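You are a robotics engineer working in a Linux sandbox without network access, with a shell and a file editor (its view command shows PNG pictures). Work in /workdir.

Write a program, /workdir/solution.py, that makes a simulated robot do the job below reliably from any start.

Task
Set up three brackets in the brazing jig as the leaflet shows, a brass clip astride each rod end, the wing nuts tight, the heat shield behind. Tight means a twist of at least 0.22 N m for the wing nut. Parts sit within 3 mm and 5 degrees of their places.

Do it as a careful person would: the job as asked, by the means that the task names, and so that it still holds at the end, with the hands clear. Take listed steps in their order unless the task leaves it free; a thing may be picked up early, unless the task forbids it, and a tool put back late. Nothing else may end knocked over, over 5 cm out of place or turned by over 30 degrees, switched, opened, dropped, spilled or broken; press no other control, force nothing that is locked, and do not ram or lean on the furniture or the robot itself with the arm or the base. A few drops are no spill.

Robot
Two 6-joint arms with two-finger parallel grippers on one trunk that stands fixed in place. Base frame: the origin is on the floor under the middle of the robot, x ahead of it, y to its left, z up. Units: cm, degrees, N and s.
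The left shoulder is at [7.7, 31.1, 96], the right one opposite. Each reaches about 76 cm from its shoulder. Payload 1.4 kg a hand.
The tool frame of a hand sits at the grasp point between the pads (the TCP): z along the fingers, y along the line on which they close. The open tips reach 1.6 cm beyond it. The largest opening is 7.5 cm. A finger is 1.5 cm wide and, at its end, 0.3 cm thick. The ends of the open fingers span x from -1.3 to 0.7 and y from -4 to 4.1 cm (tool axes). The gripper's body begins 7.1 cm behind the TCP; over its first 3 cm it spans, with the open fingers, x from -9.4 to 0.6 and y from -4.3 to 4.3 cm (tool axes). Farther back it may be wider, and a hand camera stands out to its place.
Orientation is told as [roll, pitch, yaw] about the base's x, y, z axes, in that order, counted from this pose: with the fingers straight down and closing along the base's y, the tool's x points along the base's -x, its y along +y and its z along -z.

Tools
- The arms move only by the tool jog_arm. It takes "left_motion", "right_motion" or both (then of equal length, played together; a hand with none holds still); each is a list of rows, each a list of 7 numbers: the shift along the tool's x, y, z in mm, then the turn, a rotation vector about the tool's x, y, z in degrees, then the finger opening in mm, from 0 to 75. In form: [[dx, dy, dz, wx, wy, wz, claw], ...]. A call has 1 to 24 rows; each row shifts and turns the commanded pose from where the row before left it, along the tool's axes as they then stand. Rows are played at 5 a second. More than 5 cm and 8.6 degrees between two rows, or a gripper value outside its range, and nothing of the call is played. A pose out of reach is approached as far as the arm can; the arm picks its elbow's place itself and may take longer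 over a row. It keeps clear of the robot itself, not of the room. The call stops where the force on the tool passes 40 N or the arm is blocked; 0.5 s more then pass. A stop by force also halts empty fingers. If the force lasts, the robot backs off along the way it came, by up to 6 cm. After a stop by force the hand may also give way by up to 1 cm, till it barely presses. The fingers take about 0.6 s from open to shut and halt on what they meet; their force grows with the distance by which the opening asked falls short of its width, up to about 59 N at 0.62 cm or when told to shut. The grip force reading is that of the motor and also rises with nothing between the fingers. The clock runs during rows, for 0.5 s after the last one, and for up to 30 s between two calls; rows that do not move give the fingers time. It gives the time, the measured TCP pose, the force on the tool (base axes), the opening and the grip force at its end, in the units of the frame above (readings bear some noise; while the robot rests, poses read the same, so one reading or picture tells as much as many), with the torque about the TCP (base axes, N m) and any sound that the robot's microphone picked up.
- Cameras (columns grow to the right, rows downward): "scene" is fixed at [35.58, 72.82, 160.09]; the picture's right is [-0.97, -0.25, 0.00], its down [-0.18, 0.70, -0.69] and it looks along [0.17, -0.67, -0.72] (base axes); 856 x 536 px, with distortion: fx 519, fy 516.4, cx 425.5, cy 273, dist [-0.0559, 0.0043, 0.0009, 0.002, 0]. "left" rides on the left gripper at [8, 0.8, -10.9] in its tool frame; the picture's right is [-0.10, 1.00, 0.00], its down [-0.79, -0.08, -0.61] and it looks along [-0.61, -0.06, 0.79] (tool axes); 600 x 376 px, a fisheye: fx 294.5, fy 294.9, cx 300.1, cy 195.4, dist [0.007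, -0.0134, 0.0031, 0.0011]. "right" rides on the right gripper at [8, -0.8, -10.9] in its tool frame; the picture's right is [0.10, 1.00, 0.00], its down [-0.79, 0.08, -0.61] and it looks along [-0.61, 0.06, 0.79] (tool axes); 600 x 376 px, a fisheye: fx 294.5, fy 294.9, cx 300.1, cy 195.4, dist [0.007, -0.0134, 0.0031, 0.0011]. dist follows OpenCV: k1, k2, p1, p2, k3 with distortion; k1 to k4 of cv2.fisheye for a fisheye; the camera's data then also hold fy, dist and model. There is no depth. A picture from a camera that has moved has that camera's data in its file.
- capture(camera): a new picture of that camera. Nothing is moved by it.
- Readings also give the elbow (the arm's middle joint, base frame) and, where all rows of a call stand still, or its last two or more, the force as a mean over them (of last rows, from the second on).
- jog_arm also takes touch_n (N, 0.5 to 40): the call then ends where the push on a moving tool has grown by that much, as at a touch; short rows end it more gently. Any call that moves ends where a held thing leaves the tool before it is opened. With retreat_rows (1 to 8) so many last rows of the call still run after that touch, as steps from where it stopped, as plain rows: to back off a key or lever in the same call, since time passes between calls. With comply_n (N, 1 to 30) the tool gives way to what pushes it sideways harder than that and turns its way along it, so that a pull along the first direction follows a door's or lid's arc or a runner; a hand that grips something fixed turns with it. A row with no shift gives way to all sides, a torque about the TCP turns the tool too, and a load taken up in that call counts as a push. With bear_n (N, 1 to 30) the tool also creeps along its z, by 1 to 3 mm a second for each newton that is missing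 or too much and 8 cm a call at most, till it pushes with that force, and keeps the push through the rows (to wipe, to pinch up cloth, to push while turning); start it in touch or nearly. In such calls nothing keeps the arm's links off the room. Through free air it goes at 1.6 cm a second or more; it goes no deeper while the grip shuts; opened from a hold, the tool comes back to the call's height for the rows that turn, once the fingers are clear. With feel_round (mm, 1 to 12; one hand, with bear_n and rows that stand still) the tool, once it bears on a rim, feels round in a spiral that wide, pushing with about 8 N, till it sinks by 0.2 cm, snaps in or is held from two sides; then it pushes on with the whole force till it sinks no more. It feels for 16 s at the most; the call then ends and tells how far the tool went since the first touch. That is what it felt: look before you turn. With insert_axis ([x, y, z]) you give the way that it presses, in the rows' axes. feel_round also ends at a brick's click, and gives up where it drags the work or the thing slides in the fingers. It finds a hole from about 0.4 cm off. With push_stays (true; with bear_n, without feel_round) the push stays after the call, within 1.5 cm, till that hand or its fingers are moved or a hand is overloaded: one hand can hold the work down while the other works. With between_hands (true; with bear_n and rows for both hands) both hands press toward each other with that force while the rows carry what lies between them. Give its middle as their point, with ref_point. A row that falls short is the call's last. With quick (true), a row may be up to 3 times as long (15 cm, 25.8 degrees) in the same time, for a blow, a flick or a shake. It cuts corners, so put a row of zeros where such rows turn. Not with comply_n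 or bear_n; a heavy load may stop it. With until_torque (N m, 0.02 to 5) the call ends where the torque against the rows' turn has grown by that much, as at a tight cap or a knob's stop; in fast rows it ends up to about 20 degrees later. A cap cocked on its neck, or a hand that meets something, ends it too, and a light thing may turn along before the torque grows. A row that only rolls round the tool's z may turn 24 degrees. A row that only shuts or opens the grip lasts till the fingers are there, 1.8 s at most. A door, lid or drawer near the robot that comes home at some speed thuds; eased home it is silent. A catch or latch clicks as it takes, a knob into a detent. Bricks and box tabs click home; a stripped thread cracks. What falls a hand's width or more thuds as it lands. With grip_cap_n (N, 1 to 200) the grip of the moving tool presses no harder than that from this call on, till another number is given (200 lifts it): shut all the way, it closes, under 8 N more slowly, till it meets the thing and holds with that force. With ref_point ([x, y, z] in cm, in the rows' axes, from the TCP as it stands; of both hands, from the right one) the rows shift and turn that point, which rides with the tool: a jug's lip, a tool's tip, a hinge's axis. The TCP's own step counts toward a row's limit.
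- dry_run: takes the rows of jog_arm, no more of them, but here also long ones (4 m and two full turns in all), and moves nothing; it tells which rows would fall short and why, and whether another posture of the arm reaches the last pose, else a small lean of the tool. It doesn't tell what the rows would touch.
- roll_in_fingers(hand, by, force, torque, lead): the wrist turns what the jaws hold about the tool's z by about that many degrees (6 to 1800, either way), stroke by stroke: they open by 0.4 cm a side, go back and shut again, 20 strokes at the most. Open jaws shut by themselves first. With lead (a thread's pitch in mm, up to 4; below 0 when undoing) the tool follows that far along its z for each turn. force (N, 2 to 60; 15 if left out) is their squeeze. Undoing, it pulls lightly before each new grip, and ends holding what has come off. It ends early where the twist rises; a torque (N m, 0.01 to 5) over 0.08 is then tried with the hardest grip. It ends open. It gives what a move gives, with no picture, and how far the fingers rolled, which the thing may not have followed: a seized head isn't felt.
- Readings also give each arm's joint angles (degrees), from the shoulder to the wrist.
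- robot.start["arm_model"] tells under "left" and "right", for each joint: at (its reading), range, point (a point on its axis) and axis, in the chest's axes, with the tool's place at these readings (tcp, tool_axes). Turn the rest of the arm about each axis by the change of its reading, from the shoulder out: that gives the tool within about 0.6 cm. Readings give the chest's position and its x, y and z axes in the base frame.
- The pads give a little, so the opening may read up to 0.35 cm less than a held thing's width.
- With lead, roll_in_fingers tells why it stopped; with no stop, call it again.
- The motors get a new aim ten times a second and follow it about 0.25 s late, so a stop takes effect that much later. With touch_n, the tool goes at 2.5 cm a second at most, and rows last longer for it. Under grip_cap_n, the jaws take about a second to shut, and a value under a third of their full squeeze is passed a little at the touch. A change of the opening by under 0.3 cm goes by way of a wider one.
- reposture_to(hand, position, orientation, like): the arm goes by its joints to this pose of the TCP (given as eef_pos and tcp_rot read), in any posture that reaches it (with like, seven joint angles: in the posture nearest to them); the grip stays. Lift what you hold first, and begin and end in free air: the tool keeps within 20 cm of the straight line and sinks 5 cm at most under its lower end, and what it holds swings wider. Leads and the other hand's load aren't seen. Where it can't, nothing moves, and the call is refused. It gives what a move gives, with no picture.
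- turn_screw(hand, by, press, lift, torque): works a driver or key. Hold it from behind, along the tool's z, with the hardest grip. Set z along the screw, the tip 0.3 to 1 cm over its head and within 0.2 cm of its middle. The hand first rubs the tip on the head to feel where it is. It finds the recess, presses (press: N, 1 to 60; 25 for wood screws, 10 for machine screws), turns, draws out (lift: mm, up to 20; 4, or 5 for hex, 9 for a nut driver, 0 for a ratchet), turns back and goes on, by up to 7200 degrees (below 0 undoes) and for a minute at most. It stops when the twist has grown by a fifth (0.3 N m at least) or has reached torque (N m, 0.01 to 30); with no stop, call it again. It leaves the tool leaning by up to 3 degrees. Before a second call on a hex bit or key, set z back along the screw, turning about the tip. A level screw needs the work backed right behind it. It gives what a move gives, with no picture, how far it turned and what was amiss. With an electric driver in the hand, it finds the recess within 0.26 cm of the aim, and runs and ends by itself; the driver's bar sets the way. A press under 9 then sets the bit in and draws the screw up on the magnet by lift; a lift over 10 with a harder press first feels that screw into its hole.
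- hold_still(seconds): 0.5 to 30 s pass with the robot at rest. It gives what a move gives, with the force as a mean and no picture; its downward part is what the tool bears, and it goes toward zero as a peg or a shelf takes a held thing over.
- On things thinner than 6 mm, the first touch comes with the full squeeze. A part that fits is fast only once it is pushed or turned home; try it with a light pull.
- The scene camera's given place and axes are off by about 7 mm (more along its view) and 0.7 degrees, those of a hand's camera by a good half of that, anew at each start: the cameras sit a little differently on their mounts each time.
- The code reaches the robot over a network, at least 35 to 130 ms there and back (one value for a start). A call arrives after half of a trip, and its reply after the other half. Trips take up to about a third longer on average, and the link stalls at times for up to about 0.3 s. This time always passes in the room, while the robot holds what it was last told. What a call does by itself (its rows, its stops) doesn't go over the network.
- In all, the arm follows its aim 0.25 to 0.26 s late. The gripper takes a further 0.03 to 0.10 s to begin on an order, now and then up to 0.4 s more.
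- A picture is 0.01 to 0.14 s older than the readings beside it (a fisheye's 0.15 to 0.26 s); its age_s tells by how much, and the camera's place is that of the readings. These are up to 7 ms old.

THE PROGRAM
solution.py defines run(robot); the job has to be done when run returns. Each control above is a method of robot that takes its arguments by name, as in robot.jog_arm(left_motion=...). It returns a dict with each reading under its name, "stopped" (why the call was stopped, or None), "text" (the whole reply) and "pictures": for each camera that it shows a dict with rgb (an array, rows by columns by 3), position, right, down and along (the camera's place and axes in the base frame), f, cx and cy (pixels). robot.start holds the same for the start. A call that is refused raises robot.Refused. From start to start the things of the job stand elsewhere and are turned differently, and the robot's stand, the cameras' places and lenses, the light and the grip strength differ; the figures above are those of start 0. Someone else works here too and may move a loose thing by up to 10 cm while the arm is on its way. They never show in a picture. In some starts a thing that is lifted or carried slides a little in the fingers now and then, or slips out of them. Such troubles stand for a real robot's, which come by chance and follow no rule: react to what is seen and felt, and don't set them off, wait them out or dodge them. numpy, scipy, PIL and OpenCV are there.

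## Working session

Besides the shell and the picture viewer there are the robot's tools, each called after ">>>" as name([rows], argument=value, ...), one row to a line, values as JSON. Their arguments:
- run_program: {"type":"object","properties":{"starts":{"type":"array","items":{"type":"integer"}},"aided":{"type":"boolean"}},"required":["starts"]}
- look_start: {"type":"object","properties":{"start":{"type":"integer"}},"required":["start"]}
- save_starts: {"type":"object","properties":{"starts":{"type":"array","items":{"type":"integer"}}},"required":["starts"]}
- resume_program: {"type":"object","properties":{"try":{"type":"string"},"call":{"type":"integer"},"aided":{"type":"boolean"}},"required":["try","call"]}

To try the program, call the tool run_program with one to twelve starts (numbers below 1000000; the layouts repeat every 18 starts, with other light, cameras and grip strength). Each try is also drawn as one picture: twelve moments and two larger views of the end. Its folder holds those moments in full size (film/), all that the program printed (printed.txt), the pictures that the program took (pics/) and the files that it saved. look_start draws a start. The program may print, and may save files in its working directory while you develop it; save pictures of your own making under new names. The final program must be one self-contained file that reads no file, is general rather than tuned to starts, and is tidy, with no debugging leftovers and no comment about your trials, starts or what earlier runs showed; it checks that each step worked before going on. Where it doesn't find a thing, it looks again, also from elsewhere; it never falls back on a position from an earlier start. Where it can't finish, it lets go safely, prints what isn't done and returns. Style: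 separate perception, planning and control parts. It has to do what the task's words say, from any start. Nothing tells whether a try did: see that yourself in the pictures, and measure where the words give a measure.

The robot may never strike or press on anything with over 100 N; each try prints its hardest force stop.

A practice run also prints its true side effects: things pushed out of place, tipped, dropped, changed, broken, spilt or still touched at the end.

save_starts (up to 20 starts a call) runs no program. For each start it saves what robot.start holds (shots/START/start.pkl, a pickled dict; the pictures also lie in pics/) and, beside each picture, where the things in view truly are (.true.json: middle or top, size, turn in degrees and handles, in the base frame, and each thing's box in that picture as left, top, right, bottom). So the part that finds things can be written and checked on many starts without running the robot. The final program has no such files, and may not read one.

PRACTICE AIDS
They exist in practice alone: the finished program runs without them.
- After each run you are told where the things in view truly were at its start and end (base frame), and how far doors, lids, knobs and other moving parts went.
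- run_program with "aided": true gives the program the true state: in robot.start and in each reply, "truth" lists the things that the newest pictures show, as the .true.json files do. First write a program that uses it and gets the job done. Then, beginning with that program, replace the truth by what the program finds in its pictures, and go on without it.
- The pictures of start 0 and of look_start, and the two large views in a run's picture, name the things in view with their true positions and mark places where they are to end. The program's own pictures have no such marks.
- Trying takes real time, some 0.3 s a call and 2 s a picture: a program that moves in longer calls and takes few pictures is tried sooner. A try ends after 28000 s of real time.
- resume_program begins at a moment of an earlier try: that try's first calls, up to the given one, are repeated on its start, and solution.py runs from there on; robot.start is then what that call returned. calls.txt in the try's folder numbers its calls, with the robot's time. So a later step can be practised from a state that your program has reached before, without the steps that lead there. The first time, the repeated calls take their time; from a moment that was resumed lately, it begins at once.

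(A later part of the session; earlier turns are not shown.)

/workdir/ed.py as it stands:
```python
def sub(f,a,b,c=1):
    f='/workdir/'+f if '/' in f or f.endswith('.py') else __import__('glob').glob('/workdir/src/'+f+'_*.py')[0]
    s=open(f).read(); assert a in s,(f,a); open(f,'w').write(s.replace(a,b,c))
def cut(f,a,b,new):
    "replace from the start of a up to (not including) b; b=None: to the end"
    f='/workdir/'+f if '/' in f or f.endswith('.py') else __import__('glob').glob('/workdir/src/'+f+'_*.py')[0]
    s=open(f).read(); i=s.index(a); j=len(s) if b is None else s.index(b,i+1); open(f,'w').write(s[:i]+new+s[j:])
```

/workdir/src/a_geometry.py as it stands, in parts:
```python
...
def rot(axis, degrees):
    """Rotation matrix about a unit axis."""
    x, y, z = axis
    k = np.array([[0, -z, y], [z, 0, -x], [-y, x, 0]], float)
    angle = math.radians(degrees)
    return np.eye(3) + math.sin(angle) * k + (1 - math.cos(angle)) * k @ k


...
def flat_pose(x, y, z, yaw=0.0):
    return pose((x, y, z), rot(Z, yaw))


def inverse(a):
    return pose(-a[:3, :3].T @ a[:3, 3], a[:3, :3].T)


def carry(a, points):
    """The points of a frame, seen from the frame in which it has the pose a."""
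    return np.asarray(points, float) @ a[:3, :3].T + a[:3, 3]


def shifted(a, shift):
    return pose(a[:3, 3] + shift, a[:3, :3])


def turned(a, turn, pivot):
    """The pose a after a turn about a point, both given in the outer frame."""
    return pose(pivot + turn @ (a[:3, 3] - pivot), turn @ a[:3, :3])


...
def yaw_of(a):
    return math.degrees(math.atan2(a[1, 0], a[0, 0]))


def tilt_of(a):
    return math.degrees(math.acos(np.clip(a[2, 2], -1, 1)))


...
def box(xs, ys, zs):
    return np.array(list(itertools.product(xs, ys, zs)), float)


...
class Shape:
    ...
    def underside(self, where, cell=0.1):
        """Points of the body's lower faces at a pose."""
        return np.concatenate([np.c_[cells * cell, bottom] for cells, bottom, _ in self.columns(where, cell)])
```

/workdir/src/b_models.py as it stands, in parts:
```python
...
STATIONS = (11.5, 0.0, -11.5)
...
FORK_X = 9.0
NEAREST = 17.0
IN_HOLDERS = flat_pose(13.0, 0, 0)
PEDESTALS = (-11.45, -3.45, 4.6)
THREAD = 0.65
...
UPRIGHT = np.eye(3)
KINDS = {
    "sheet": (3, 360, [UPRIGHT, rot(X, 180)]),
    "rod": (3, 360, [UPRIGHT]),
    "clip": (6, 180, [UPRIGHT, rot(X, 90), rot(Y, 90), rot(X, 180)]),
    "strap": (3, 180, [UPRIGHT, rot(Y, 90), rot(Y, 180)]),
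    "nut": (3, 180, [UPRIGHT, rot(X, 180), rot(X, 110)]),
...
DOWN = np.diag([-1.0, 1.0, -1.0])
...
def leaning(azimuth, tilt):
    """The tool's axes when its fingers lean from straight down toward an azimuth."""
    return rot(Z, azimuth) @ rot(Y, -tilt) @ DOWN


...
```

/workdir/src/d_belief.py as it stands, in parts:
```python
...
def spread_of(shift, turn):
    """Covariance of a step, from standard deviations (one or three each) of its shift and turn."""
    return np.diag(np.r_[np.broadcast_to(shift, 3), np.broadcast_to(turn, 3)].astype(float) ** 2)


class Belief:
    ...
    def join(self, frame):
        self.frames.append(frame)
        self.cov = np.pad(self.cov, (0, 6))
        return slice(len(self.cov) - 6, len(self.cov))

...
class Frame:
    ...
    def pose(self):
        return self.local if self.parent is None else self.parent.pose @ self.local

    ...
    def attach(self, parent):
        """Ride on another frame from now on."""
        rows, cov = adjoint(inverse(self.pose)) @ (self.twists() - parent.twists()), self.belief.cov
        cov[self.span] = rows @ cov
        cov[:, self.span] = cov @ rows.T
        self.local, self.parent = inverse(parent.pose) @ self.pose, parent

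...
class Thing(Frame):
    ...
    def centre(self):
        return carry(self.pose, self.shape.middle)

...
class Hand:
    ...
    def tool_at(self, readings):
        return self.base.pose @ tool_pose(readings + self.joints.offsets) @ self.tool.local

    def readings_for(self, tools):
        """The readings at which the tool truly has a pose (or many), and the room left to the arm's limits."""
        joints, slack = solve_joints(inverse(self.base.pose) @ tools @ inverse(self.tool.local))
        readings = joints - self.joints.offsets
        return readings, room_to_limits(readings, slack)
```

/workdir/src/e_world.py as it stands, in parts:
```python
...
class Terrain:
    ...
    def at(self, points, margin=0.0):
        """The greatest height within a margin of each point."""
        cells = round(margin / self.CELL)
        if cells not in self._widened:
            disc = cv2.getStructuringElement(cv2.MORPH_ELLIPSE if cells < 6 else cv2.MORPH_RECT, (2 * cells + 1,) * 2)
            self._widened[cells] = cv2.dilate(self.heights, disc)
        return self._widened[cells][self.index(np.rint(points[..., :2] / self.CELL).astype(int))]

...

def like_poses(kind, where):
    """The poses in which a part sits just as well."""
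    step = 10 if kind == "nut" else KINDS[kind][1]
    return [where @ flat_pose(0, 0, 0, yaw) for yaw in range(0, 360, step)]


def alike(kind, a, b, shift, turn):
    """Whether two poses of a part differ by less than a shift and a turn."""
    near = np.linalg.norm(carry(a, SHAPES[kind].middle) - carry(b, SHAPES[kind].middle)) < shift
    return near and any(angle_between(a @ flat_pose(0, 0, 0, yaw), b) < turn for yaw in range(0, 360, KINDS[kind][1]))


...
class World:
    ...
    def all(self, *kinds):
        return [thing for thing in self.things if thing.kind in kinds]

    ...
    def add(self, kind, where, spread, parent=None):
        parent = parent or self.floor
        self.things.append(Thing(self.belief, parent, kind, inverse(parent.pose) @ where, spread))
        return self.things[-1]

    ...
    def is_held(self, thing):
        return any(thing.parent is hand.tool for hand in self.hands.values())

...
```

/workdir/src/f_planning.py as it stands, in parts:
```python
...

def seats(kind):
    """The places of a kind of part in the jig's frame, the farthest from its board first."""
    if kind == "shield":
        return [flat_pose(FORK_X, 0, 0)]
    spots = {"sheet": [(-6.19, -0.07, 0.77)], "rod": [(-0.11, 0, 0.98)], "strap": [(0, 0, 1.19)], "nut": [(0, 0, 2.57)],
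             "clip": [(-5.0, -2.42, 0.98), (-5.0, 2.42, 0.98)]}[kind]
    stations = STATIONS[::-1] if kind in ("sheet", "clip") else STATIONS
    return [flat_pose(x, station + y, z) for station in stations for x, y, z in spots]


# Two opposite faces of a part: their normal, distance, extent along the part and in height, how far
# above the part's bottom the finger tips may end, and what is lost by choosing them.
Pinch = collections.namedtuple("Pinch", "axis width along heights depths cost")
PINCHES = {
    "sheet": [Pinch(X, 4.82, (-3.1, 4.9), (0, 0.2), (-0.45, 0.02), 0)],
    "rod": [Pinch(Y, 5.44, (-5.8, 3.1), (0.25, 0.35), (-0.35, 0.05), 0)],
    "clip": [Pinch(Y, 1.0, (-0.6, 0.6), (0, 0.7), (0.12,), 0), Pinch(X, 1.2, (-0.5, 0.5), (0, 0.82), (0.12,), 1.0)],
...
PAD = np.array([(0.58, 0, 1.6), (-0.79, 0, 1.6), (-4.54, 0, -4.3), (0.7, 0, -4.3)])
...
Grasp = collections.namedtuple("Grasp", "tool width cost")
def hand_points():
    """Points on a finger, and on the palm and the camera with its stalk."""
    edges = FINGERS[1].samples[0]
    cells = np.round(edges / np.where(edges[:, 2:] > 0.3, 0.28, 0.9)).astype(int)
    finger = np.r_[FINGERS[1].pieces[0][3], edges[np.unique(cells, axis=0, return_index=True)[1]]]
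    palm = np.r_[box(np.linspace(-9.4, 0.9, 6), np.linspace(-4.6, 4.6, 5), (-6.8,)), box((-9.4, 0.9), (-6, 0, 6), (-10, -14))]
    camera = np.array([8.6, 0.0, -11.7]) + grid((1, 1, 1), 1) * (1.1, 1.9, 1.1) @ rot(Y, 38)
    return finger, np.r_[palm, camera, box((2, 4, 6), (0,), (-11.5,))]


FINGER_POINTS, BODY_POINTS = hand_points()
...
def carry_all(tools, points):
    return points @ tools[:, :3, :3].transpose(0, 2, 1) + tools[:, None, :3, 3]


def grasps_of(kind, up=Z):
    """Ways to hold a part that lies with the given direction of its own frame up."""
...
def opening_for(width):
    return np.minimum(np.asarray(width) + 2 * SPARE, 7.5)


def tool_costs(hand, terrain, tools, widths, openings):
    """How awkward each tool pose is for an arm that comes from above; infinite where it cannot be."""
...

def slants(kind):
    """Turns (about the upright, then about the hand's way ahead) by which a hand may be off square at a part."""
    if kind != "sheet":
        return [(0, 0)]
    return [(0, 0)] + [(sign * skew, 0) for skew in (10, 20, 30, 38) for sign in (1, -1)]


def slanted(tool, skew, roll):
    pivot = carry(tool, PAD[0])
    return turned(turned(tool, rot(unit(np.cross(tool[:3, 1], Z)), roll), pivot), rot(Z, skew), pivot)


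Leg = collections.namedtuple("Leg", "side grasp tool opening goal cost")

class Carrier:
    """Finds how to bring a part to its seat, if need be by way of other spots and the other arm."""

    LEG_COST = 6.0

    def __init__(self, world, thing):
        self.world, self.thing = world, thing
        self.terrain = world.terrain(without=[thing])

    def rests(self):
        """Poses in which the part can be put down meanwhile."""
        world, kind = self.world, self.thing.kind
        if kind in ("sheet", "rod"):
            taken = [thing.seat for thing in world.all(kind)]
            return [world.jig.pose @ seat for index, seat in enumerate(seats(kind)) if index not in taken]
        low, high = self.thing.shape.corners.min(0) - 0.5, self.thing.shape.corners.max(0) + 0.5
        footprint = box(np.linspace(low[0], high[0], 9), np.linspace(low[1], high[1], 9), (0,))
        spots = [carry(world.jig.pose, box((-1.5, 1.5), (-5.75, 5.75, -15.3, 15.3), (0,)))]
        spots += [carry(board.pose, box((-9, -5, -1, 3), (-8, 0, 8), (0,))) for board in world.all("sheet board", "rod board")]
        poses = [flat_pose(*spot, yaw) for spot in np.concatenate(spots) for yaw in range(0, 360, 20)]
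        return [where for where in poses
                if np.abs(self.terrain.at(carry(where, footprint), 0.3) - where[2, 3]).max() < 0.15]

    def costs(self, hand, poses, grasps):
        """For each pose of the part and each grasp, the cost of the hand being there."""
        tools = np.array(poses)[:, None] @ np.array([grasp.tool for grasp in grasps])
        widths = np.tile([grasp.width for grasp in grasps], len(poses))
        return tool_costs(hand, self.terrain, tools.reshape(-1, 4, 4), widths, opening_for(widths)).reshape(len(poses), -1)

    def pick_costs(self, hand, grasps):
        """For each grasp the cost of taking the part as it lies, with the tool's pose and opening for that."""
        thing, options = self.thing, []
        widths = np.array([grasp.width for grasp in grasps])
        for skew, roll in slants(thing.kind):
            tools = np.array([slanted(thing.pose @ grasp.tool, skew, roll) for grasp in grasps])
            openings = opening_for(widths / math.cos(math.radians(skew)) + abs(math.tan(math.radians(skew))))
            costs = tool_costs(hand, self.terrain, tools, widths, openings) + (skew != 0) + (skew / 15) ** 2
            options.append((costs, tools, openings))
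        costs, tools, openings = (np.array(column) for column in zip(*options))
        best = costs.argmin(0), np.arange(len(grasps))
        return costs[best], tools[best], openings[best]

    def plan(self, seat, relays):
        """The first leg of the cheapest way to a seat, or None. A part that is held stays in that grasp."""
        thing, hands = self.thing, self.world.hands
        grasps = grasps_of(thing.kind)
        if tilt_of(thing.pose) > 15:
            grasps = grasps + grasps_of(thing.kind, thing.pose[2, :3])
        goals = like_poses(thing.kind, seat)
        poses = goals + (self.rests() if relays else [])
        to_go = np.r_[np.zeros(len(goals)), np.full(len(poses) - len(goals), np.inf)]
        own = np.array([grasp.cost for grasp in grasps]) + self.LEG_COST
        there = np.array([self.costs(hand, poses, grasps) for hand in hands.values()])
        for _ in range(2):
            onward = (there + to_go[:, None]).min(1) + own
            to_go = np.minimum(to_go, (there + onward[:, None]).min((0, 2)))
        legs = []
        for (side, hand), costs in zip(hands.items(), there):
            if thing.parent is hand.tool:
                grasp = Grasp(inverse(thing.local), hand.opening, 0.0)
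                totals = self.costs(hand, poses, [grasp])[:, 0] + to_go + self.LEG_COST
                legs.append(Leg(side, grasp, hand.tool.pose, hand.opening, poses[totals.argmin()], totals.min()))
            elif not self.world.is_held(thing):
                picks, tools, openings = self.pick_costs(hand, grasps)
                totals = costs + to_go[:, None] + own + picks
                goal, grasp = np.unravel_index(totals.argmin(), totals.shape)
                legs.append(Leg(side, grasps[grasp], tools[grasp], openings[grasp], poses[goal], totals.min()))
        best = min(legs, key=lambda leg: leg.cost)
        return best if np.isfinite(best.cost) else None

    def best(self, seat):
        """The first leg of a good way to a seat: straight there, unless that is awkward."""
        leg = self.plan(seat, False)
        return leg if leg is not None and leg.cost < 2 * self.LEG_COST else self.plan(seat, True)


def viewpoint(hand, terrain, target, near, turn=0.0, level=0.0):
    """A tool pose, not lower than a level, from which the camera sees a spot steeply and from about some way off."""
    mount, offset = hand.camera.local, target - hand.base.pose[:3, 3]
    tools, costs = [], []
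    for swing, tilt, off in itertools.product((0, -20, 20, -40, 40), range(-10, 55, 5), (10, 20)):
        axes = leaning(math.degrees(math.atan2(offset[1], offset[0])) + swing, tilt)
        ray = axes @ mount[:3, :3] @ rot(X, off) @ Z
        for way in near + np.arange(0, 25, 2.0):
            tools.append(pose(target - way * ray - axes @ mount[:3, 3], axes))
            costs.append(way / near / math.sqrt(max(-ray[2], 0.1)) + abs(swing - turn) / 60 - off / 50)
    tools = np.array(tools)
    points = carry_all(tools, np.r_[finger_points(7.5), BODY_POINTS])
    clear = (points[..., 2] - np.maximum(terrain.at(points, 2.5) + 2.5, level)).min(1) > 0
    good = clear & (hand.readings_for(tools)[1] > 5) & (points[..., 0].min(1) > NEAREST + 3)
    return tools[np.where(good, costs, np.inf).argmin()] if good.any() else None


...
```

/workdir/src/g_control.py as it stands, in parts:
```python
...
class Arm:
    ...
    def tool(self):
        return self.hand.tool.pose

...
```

```bash
cd /workdir
python3 - <<'E'
from ed import *
cut('f','def seats(kind):','# Two opposite faces','''def seats(kind):
    """The places of a kind of part in the jig's frame, the farthest from its board first."""
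    if kind == "shield":
        return [flat_pose(FORK_X, 0, 0)]
    spots = {"sheet": [(-6.19, -0.07, 0.77)], "rod": [(-0.11, 0, 0.98)], "strap": [(0, 0, 1.19)], "nut": [(0, 0, 2.57)],
             "clip": [(-5.0, -2.42, 0.98), (-5.0, 2.42, 0.98)]}[kind]
    stations = STATIONS[::-1] if kind in ("sheet", "clip") else STATIONS
    return [flat_pose(x, station + y, z) for station in stations for x, y, z in spots]


def landing(kind, index):
    """Where a part is put down: a nut on the start of its thread, a strap turned against the drag of its nut."""
    return seats(kind)[index] @ flat_pose(0, 0, THREAD * (kind == "nut"), 1.5 * (kind == "strap"))


''')
sub('f','''    return finger, np.r_[palm, camera, box((2, 4, 6), (0,), (-11.5,))]''','''    return finger, np.r_[palm, camera, box((2, 4, 6), (0,), (-11.5,)), box((-7.5, -1.3), (-3.2, 3.2), (-17, -20))]''')
cut('f','def slants(kind):','def slanted','''def slants(kind):
    """Turns (about the upright, then about the hand's way ahead) by which a hand may be off square at a part."""
    skews, rolls = {"sheet": ((10, 20, 30), ()), "strap": ((15, 30, 42), (12,))}.get(kind, ((), ()))
    return list(itertools.product([0, *skews, *-np.array(skews)], [0, *rolls, *-np.array(rolls)]))


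''')
cut('f','class Carrier:','def viewpoint','''class Carrier:
    """Finds how to bring a part to its seat, if need be by way of other spots and the other arm."""

    LEG_COST = 6.0
    FIRST_TWIST = 80

    def __init__(self, world, thing):
        self.world, self.thing = world, thing
        self.terrain = world.terrain(without=[thing])

    def rests(self):
        """Poses in which the part can be put down meanwhile, upright or the way it lies."""
        world, thing, kind = self.world, self.thing, self.thing.kind
        if kind in ("sheet", "rod"):
            taken = [other.seat for other in world.all(kind)]
            return [world.jig.pose @ seat for index, seat in enumerate(seats(kind)) if index not in taken]
        spots = [carry(world.jig.pose, box((-1.5, 1.5), (-5.75, 5.75, -15.3, 15.3), (0,)))]
        spots += [carry(board.pose, box((-9, -5, -1, 3), (-8, 0, 8), (0,))) for board in world.all("sheet board", "rod board")]
        lying = max(attitudes_of(kind), key=lambda attitude: attitude[2] @ thing.pose[2, :3])
        found = []
        for attitude in [UPRIGHT] + [lying] * bool(tilt_of(lying) > 45):
            corners = thing.shape.corners @ attitude.T
            low, high = corners.min(0), corners.max(0)
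            footprint = box(*np.linspace(low - 0.5, high + 0.5, 9).T[:2], (0,))
            for spot, yaw in itertools.product(np.concatenate(spots), range(0, 360, 20)):
                ground = flat_pose(*spot, yaw)
                if np.abs(self.terrain.at(carry(ground, footprint), 0.3) - spot[2]).max() < 0.15:
                    found.append(ground @ pose(-low[2] * Z, attitude))
        return found

    def costs(self, hand, goals, rests, grasps):
        """For each pose of the part and each grasp, the cost of the hand being there; a nut must also be twisted."""
        tools = np.array(goals + rests)[:, None] @ np.array([grasp.tool for grasp in grasps])
        widths = np.tile([grasp.width for grasp in grasps], len(tools))
        costs = tool_costs(hand, self.terrain, tools.reshape(-1, 4, 4), widths, opening_for(widths)).reshape(len(tools), -1)
        if self.thing.kind == "nut":
            turns = [np.roll(costs[:len(goals)], step, 0) for step in range(self.FIRST_TWIST // 10 + 1)]
            costs[:len(goals)] = np.max(turns, 0)
        return costs

    def pick_costs(self, hand, grasps):
        """For each grasp the cost of taking the part as it lies, with the tool's pose and opening for that."""
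        thing, options = self.thing, []
        widths = np.array([grasp.width for grasp in grasps])
        level = np.array([abs(thing.pose[2, :3] @ grasp.tool[:3, 1]) < 0.3 for grasp in grasps])
        for skew, roll in slants(thing.kind):
            tools = np.array([slanted(thing.pose @ grasp.tool, skew, roll) for grasp in grasps])
            spans = widths / math.cos(math.radians(skew)) + (1 + 2 * (thing.kind == "strap")) * abs(math.tan(math.radians(skew)))
            costs = tool_costs(hand, self.terrain, tools, widths, opening_for(spans))
            costs += (skew != 0) + (skew / 15) ** 2 + abs(roll) / 4
            options.append((np.where(level & (spans < 7.2), costs, np.inf), tools, opening_for(spans)))
        costs, tools, openings = (np.array(column) for column in zip(*options))
        best = costs.argmin(0), np.arange(len(grasps))
        return costs[best], tools[best], openings[best]

    def plan(self, seat, relays):
        """The first leg of the cheapest way to a seat, or None. A part that is held stays in that grasp."""
        thing, hands = self.thing, self.world.hands
        grasps = grasps_of(thing.kind)
        if tilt_of(thing.pose) > 15:
            grasps = grasps + grasps_of(thing.kind, thing.pose[2, :3])
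        goals, rests = like_poses(thing.kind, seat), self.rests() if relays else []
        poses, to_go = goals + rests, np.r_[np.zeros(len(goals)), np.full(len(rests), np.inf)]
        own = np.array([grasp.cost for grasp in grasps]) + self.LEG_COST
        there = np.array([self.costs(hand, goals, rests, grasps) for hand in hands.values()])
        for _ in range(2):
            onward = (there + to_go[:, None]).min(1) + own
            to_go = np.minimum(to_go, (there + onward[:, None]).min((0, 2)))
        legs = []
        for (side, hand), costs in zip(hands.items(), there):
            if thing.parent is hand.tool:
                grasp = Grasp(inverse(thing.local), hand.opening, 0.0)
                totals = self.costs(hand, goals, rests, [grasp])[:, 0] + to_go + self.LEG_COST
                legs.append(Leg(side, grasp, hand.tool.pose, hand.opening, poses[totals.argmin()], totals.min()))
            elif not self.world.is_held(thing):
                picks, tools, openings = self.pick_costs(hand, grasps)
                totals = costs + to_go[:, None] + own + picks
                goal, grasp = np.unravel_index(totals.argmin(), totals.shape)
                legs.append(Leg(side, grasps[grasp], tools[grasp], openings[grasp], poses[goal], totals.min()))
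        best = min(legs, key=lambda leg: leg.cost)
        return best if np.isfinite(best.cost) else None

    def best(self, seat):
        """The first leg of a good way to a seat: straight there, unless that is awkward."""
        leg = self.plan(seat, False)
        return leg if leg is not None and leg.cost < 2 * self.LEG_COST else self.plan(seat, True)


Sweep = collections.namedtuple("Sweep", "side tilt first last")
NUT_OPENING = 6.0


def nut_grip(foot, azimuth, tilt):
    """The tool's pose when it holds a nut by the hub; foot is the middle of the nut's underside."""
    axes, slope = leaning(azimuth, tilt), math.tan(math.radians(tilt))
    return pose(foot + 0.45 * Z - min(0.25 * (1 / slope - slope), 0.6) * rot(Z, azimuth) @ X - axes @ PAD[0], axes)


def best_sweep(world, nut, foot):
    """The arm, its tilt and the azimuths between which it can turn a nut clockwise farthest."""
    terrain, azimuths, found = world.terrain([nut]), np.arange(150, -151, -5), []
    for (side, hand), tilt in itertools.product(world.hands.items(), range(15, 60, 5)):
        tools = np.array([nut_grip(foot, azimuth, tilt) for azimuth in azimuths])
        costs = tool_costs(hand, terrain, tools, np.full(len(tools), 1.7), np.full(len(tools), NUT_OPENING))
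        room = np.minimum(hand.readings_for(tools)[1], 20) * np.isfinite(costs)
        for first, count in itertools.product(range(len(tools)), range(13, 30)):
            least = room[first:first + count].min()
            if first + count <= len(tools) and least > 3:
                merit = 5 * count - 30 * (count < 22) - tilt / 2 + least
                found.append((merit, Sweep(side, tilt, azimuths[first], azimuths[first + count - 1])))
    return max(found)[1] if found else None


def board_shift(world, board):
    """How far to draw the sheet board for a square grip on the shield, with its middle still well on the table."""
    nearest = max(SQUARE_REACH - IN_HOLDERS[0, 3], world.jig.pose[0, 3] + TABLE_EDGE + 4.5)
    return min(nearest - board.pose[0, 3], 0.0) * X


def board_grip(world, board, shift):
    """The tool's pose, in the board's frame, on a free pedestal by which the left arm can shift the board."""
    hand, terrain, found = world.hands["left"], world.terrain(), []
    for x, y, azimuth, tilt in itertools.product(PEDESTALS, (3.6, 5.0, 6.5), (90, -90), range(-10, 40, 10)):
        axes = leaning(azimuth, tilt)
        pad = PAD @ axes.T
        grip = pose((x, y, 0.2) - pad[pad[:, 2].argmin()], axes)
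        tools = np.array([shifted(board.pose @ grip, share * shift) for share in (0, 0.5, 1)])
        cost = tool_costs(hand, terrain, tools[:1], np.array([3.4]), np.array([HANDLE_OPENING]))[0]
        room, body = hand.readings_for(tools)[1].min(), carry_all(tools, BODY_POINTS)
        if np.isfinite(cost) and room > 4 and (body[..., 2] - terrain.at(body, 1.2)).min() > 0.4:
            found.append((cost + abs(tilt) / 15 + y / 3 - min(room, 20) / 5 - x / 10, grip))
    return min(found, key=lambda pair: pair[0])[1] if found else None


HANDLE_OPENING = 5.0
SQUARE_REACH = 57.5
SHIELD_TOP = 7.6
# By its lean, where the middle of the shield's underside comes to rest in the forks: ahead of its seat and above it.
FORK_RESTS = np.array([(0, 0, 0), (5, 0.09, 0.05), (10, 0.1, 1.08), (20, 0.13, 1.61), (30, 0.19, 1.84), (45, 0.48, 2.09)])


def shield_grip(along, slant, side):
    """The tool's pose in the shield's frame when it holds the top edge."""
    axes = rot(X, slant) @ leaning(90 * side, 0)
    pad = PAD @ axes.T
    return pose((0, along, SHIELD_TOP - 1.8) - pad[pad[:, 2].argmin()] * (0, 1, 1), axes)


def leaned(where, lean, height=0.0):
    """A pose with its top turned toward the robot, about a point at some height of its own."""
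    return turned(where, rot(where[:3, 1], -lean), carry(where, height * Z))


def in_forks(lean):
    """The shield's pose on the jig when it has been let down into the forks at a lean."""
    ahead, height = (np.interp(lean, FORK_RESTS[:, 0], column) for column in FORK_RESTS.T[1:])
    return leaned(flat_pose(FORK_X + ahead, 0, height), lean)


def righting_tool(grip, lean, opening):
    """The tool's pose on the jig when the tip of the near finger has pushed the shield upright."""
    axes = rot(Y, -lean) @ grip[:3, :3]
    tips = (PAD[:2] - math.copysign(opening / 2, axes[0, 1]) * Y) @ axes.T
    tip = tips[tips[:, 0].argmax()]
    return pose((FORK_X - 0.45 - tip[0], grip[1, 3], 6.0 - tip[2]), axes)


ShieldPlan = collections.namedtuple("ShieldPlan", "side grip first_lean lean last_lean")
RIGHTING_OPENING = 3.3


def plan_shield(world, shield):
    """A grip on the shield, and the leans with which the hand can take it, set it in the forks and right it."""
    jig, terrain, found = world.jig.pose, world.terrain([shield]), []

    def least_lean(hand, leans, tool_at):
        tools = np.array([[shifted(tool_at(lean), height * Z) for height in (0, 2)] for lean in leans])
        body = carry_all(tools[:, 0], BODY_POINTS)
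        good = (hand.readings_for(tools)[1].min(1) > 2.5) & ((body[..., 2] - terrain.at(body, 1.2)).min(1) > 0.4)
        return leans[good.argmax()] if good.any() else np.inf

    for (side, hand), along, slant, flip in itertools.product(world.hands.items(), (0, 4, -4, 8, -8), range(-30, 31, 15), (1, -1)):
        grip = shield_grip(along, slant, flip)
        first = least_lean(hand, range(0, 9, 2), lambda lean: leaned(shield.pose, lean, SHIELD_TOP - 1) @ grip)
        lean = least_lean(hand, range(0, 47, 2), lambda lean: jig @ in_forks(lean) @ grip)
        last = least_lean(hand, range(max(min(lean, 46), 0), 60, 2), lambda lean: jig @ righting_tool(grip, lean, RIGHTING_OPENING))
        cost = lean + 15 * (lean > 4) + last / 2 + 4 * max(first - 4, first / 4) + 1.2 * abs(along) + abs(slant) / 10
        found.append((cost, ShieldPlan(side, grip, first, lean, last)))
    cost, plan = min(found, key=lambda pair: pair[0])
    return plan if np.isfinite(cost) else None


''')
sub('f','''def like_poses''','''def like_poses''') if 0 else None
sub('b','NEAREST = 17.0\n','NEAREST = 17.0\nTABLE_EDGE = -20.5\n')
sub('e','''def alike(kind''','''def attitudes_of(kind):
    """All ways in which a part can lie, also those that look the same."""
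    return [attitude @ rot(Z, yaw) for attitude in KINDS[kind][2] for yaw in range(0, 360, KINDS[kind][1])]


def alike(kind''')
E
cat > t22.py <<'E'
from sim0 import *
for n in map(int,sys.argv[1:]):
    W=world(n);B=W.all('sheet board')[0];t0=time.time()
    for t in W.all('sheet','clip','shield'): t.attach(B)
    W.things.remove(min(W.all('sheet'),key=lambda t:t.centre[0]));s=board_shift(W,B);g=board_grip(W,B,s)
    txt='%2d shift %.1f grip %s az %.0f tilt %.0f'%(n,s[0],g[:2,3],yaw_of(g@pose(turn=DOWN)),180-tilt_of(g)) if g is not None else '%d none'%n
    B.local=shifted(B.local,s)
    W.things=[t for t in W.things if t.kind in('jig','sheet board','rod board','shield')]
    for k in('sheet','rod','clip','strap','nut'):
        for q in seats(k): W.add(k,W.jig.pose@q,spread_of(0,0))
    sh=W.all('shield')[0];sh.local=IN_HOLDERS
    p=plan_shield(W,sh);txt+=' | shield %.1f '%sh.centre[0]+('none' if p is None else '%s g %s slant %.0f leans %s'%(p.side,p.grip[1,3].round(1),180-tilt_of(p.grip),p[2:]))
    W.things.remove(sh);sw=[best_sweep(W,t,t.pose[:3,3]) for t in W.all('nut')]
    g=board_grip(W,B,-s)
    print(txt,'| back',None if g is None else g[:2,3],'|',' '.join('%s%d@%d'%(w.side[0],w.first-w.last,w.tilt) for w in sw),'%.0fs'%(time.time()-t0),flush=True)
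E
python3 t22.py $(seq 0 17)
```

```text
 0 shift -14.6 grip [-11.45   4.18] az 90 tilt 0 | shield 58.3 left g 0.6 slant 0 leans (4, 44, 54) | back [-11.45   4.18] | l115@55 r105@55 r120@55 2s
 1 shift -9.2 grip [-11.45   4.18] az 90 tilt 0 | shield 57.5 left g 0.6 slant 0 leans (6, 28, 34) | back [-3.45  4.18] | l135@40 l125@55 r135@55 2s
 2 shift 0.0 grip [-11.45   4.18] az 90 tilt 0 | shield 56.0 left g 4.1 slant 30 leans (4, 2, 6) | back [4.6  4.18] | l140@15 r140@15 r140@15 2s
 3 shift -5.5 grip [-11.45   4.18] az 90 tilt 0 | shield 57.5 left g 3.7 slant 15 leans (4, 16, 22) | back [4.6  4.18] | l140@25 r140@30 r140@15 2s
 4 shift -10.0 grip [-11.45   4.18] az 90 tilt 0 | shield 57.5 left g 0.1 slant 30 leans (4, 36, 42) | back [-3.45  4.18] | l120@55 r135@50 r140@25 2s
 5 shift -15.3 grip [-11.45   4.18] az 90 tilt 0 | shield 57.5 left g -0.3 slant 15 leans (2, 36, 46) | back [-3.45  3.02] | l115@55 r120@55 r140@50 2s
 6 shift -10.5 grip [-11.45   4.18] az 90 tilt 0 | shield 57.5 left g 0.6 slant 0 leans (6, 24, 30) | back [-3.45  4.18] | l140@30 l135@55 r130@55 2s
 7 shift -13.1 grip [-11.45   4.18] az 90 tilt 0 | shield 57.5 left g -0.3 slant 15 leans (2, 32, 40) | back [-3.45  4.18] | l130@55 r125@55 r140@45 2s
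 8 shift -3.5 grip [-11.45   4.18] az 90 tilt 0 | shield 57.5 left g 3.7 slant 15 leans (4, 16, 22) | back [4.6  4.18] | l140@25 r140@30 r140@15 2s
 9 shift -7.3 grip [-11.45   4.18] az 90 tilt 0 | shield 57.5 left g 4.1 slant 30 leans (8, 12, 18) | back [-3.45  4.18] | l140@35 r140@30 r140@15 2s
10 shift -17.5 grip [-11.45   4.18] az 90 tilt 0 | shield 57.5 left g 3.7 slant 15 leans (4, 36, 46) | back [-11.45   4.18] | l120@55 r120@55 r135@55 1s
11 shift -11.4 grip [-11.45   4.18] az 90 tilt 0 | shield 57.5 left g -0.3 slant 15 leans (6, 26, 34) | back [-3.45  4.18] | l140@45 r120@55 r140@50 2s
12 shift -15.0 grip [-11.45   4.18] az 90 tilt 0 | shield 57.5 left g 0.6 slant 0 leans (4, 34, 40) | back [-3.45  3.02] | l135@55 r120@55 r140@45 2s
13 shift -11.8 grip [-11.45   4.18] az 90 tilt 0 | shield 57.5 left g 0.6 slant 0 leans (6, 22, 26) | back [-3.45  3.89] | l140@20 l135@45 r135@45 2s
14 shift -14.4 grip [-11.45   4.18] az 90 tilt 0 | shield 58.6 left g -0.3 slant 15 leans (6, 46, 58) | back [-11.45   4.18] | l110@55 r115@55 r125@55 1s
15 shift -13.5 grip [-11.45   4.18] az 90 tilt 0 | shield 57.6 left g 4.1 slant 30 leans (2, 40, 54) | back [-3.45  4.18] | r105@55 r115@55 r135@55 2s
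16 shift -14.5 grip [-11.45   4.18] az 90 tilt 0 | shield 57.5 left g 0.1 slant 30 leans (4, 36, 48) | back [-3.45  3.02] | l115@55 r120@55 r130@55 2s
17 shift -13.5 grip [-11.45   4.18] az 90 tilt 0 | shield 57.5 left g 0.1 slant 15 leans (6, 28, 36) | back [-11.45   4.18] | l140@40 l130@55 r120@55 2s
```

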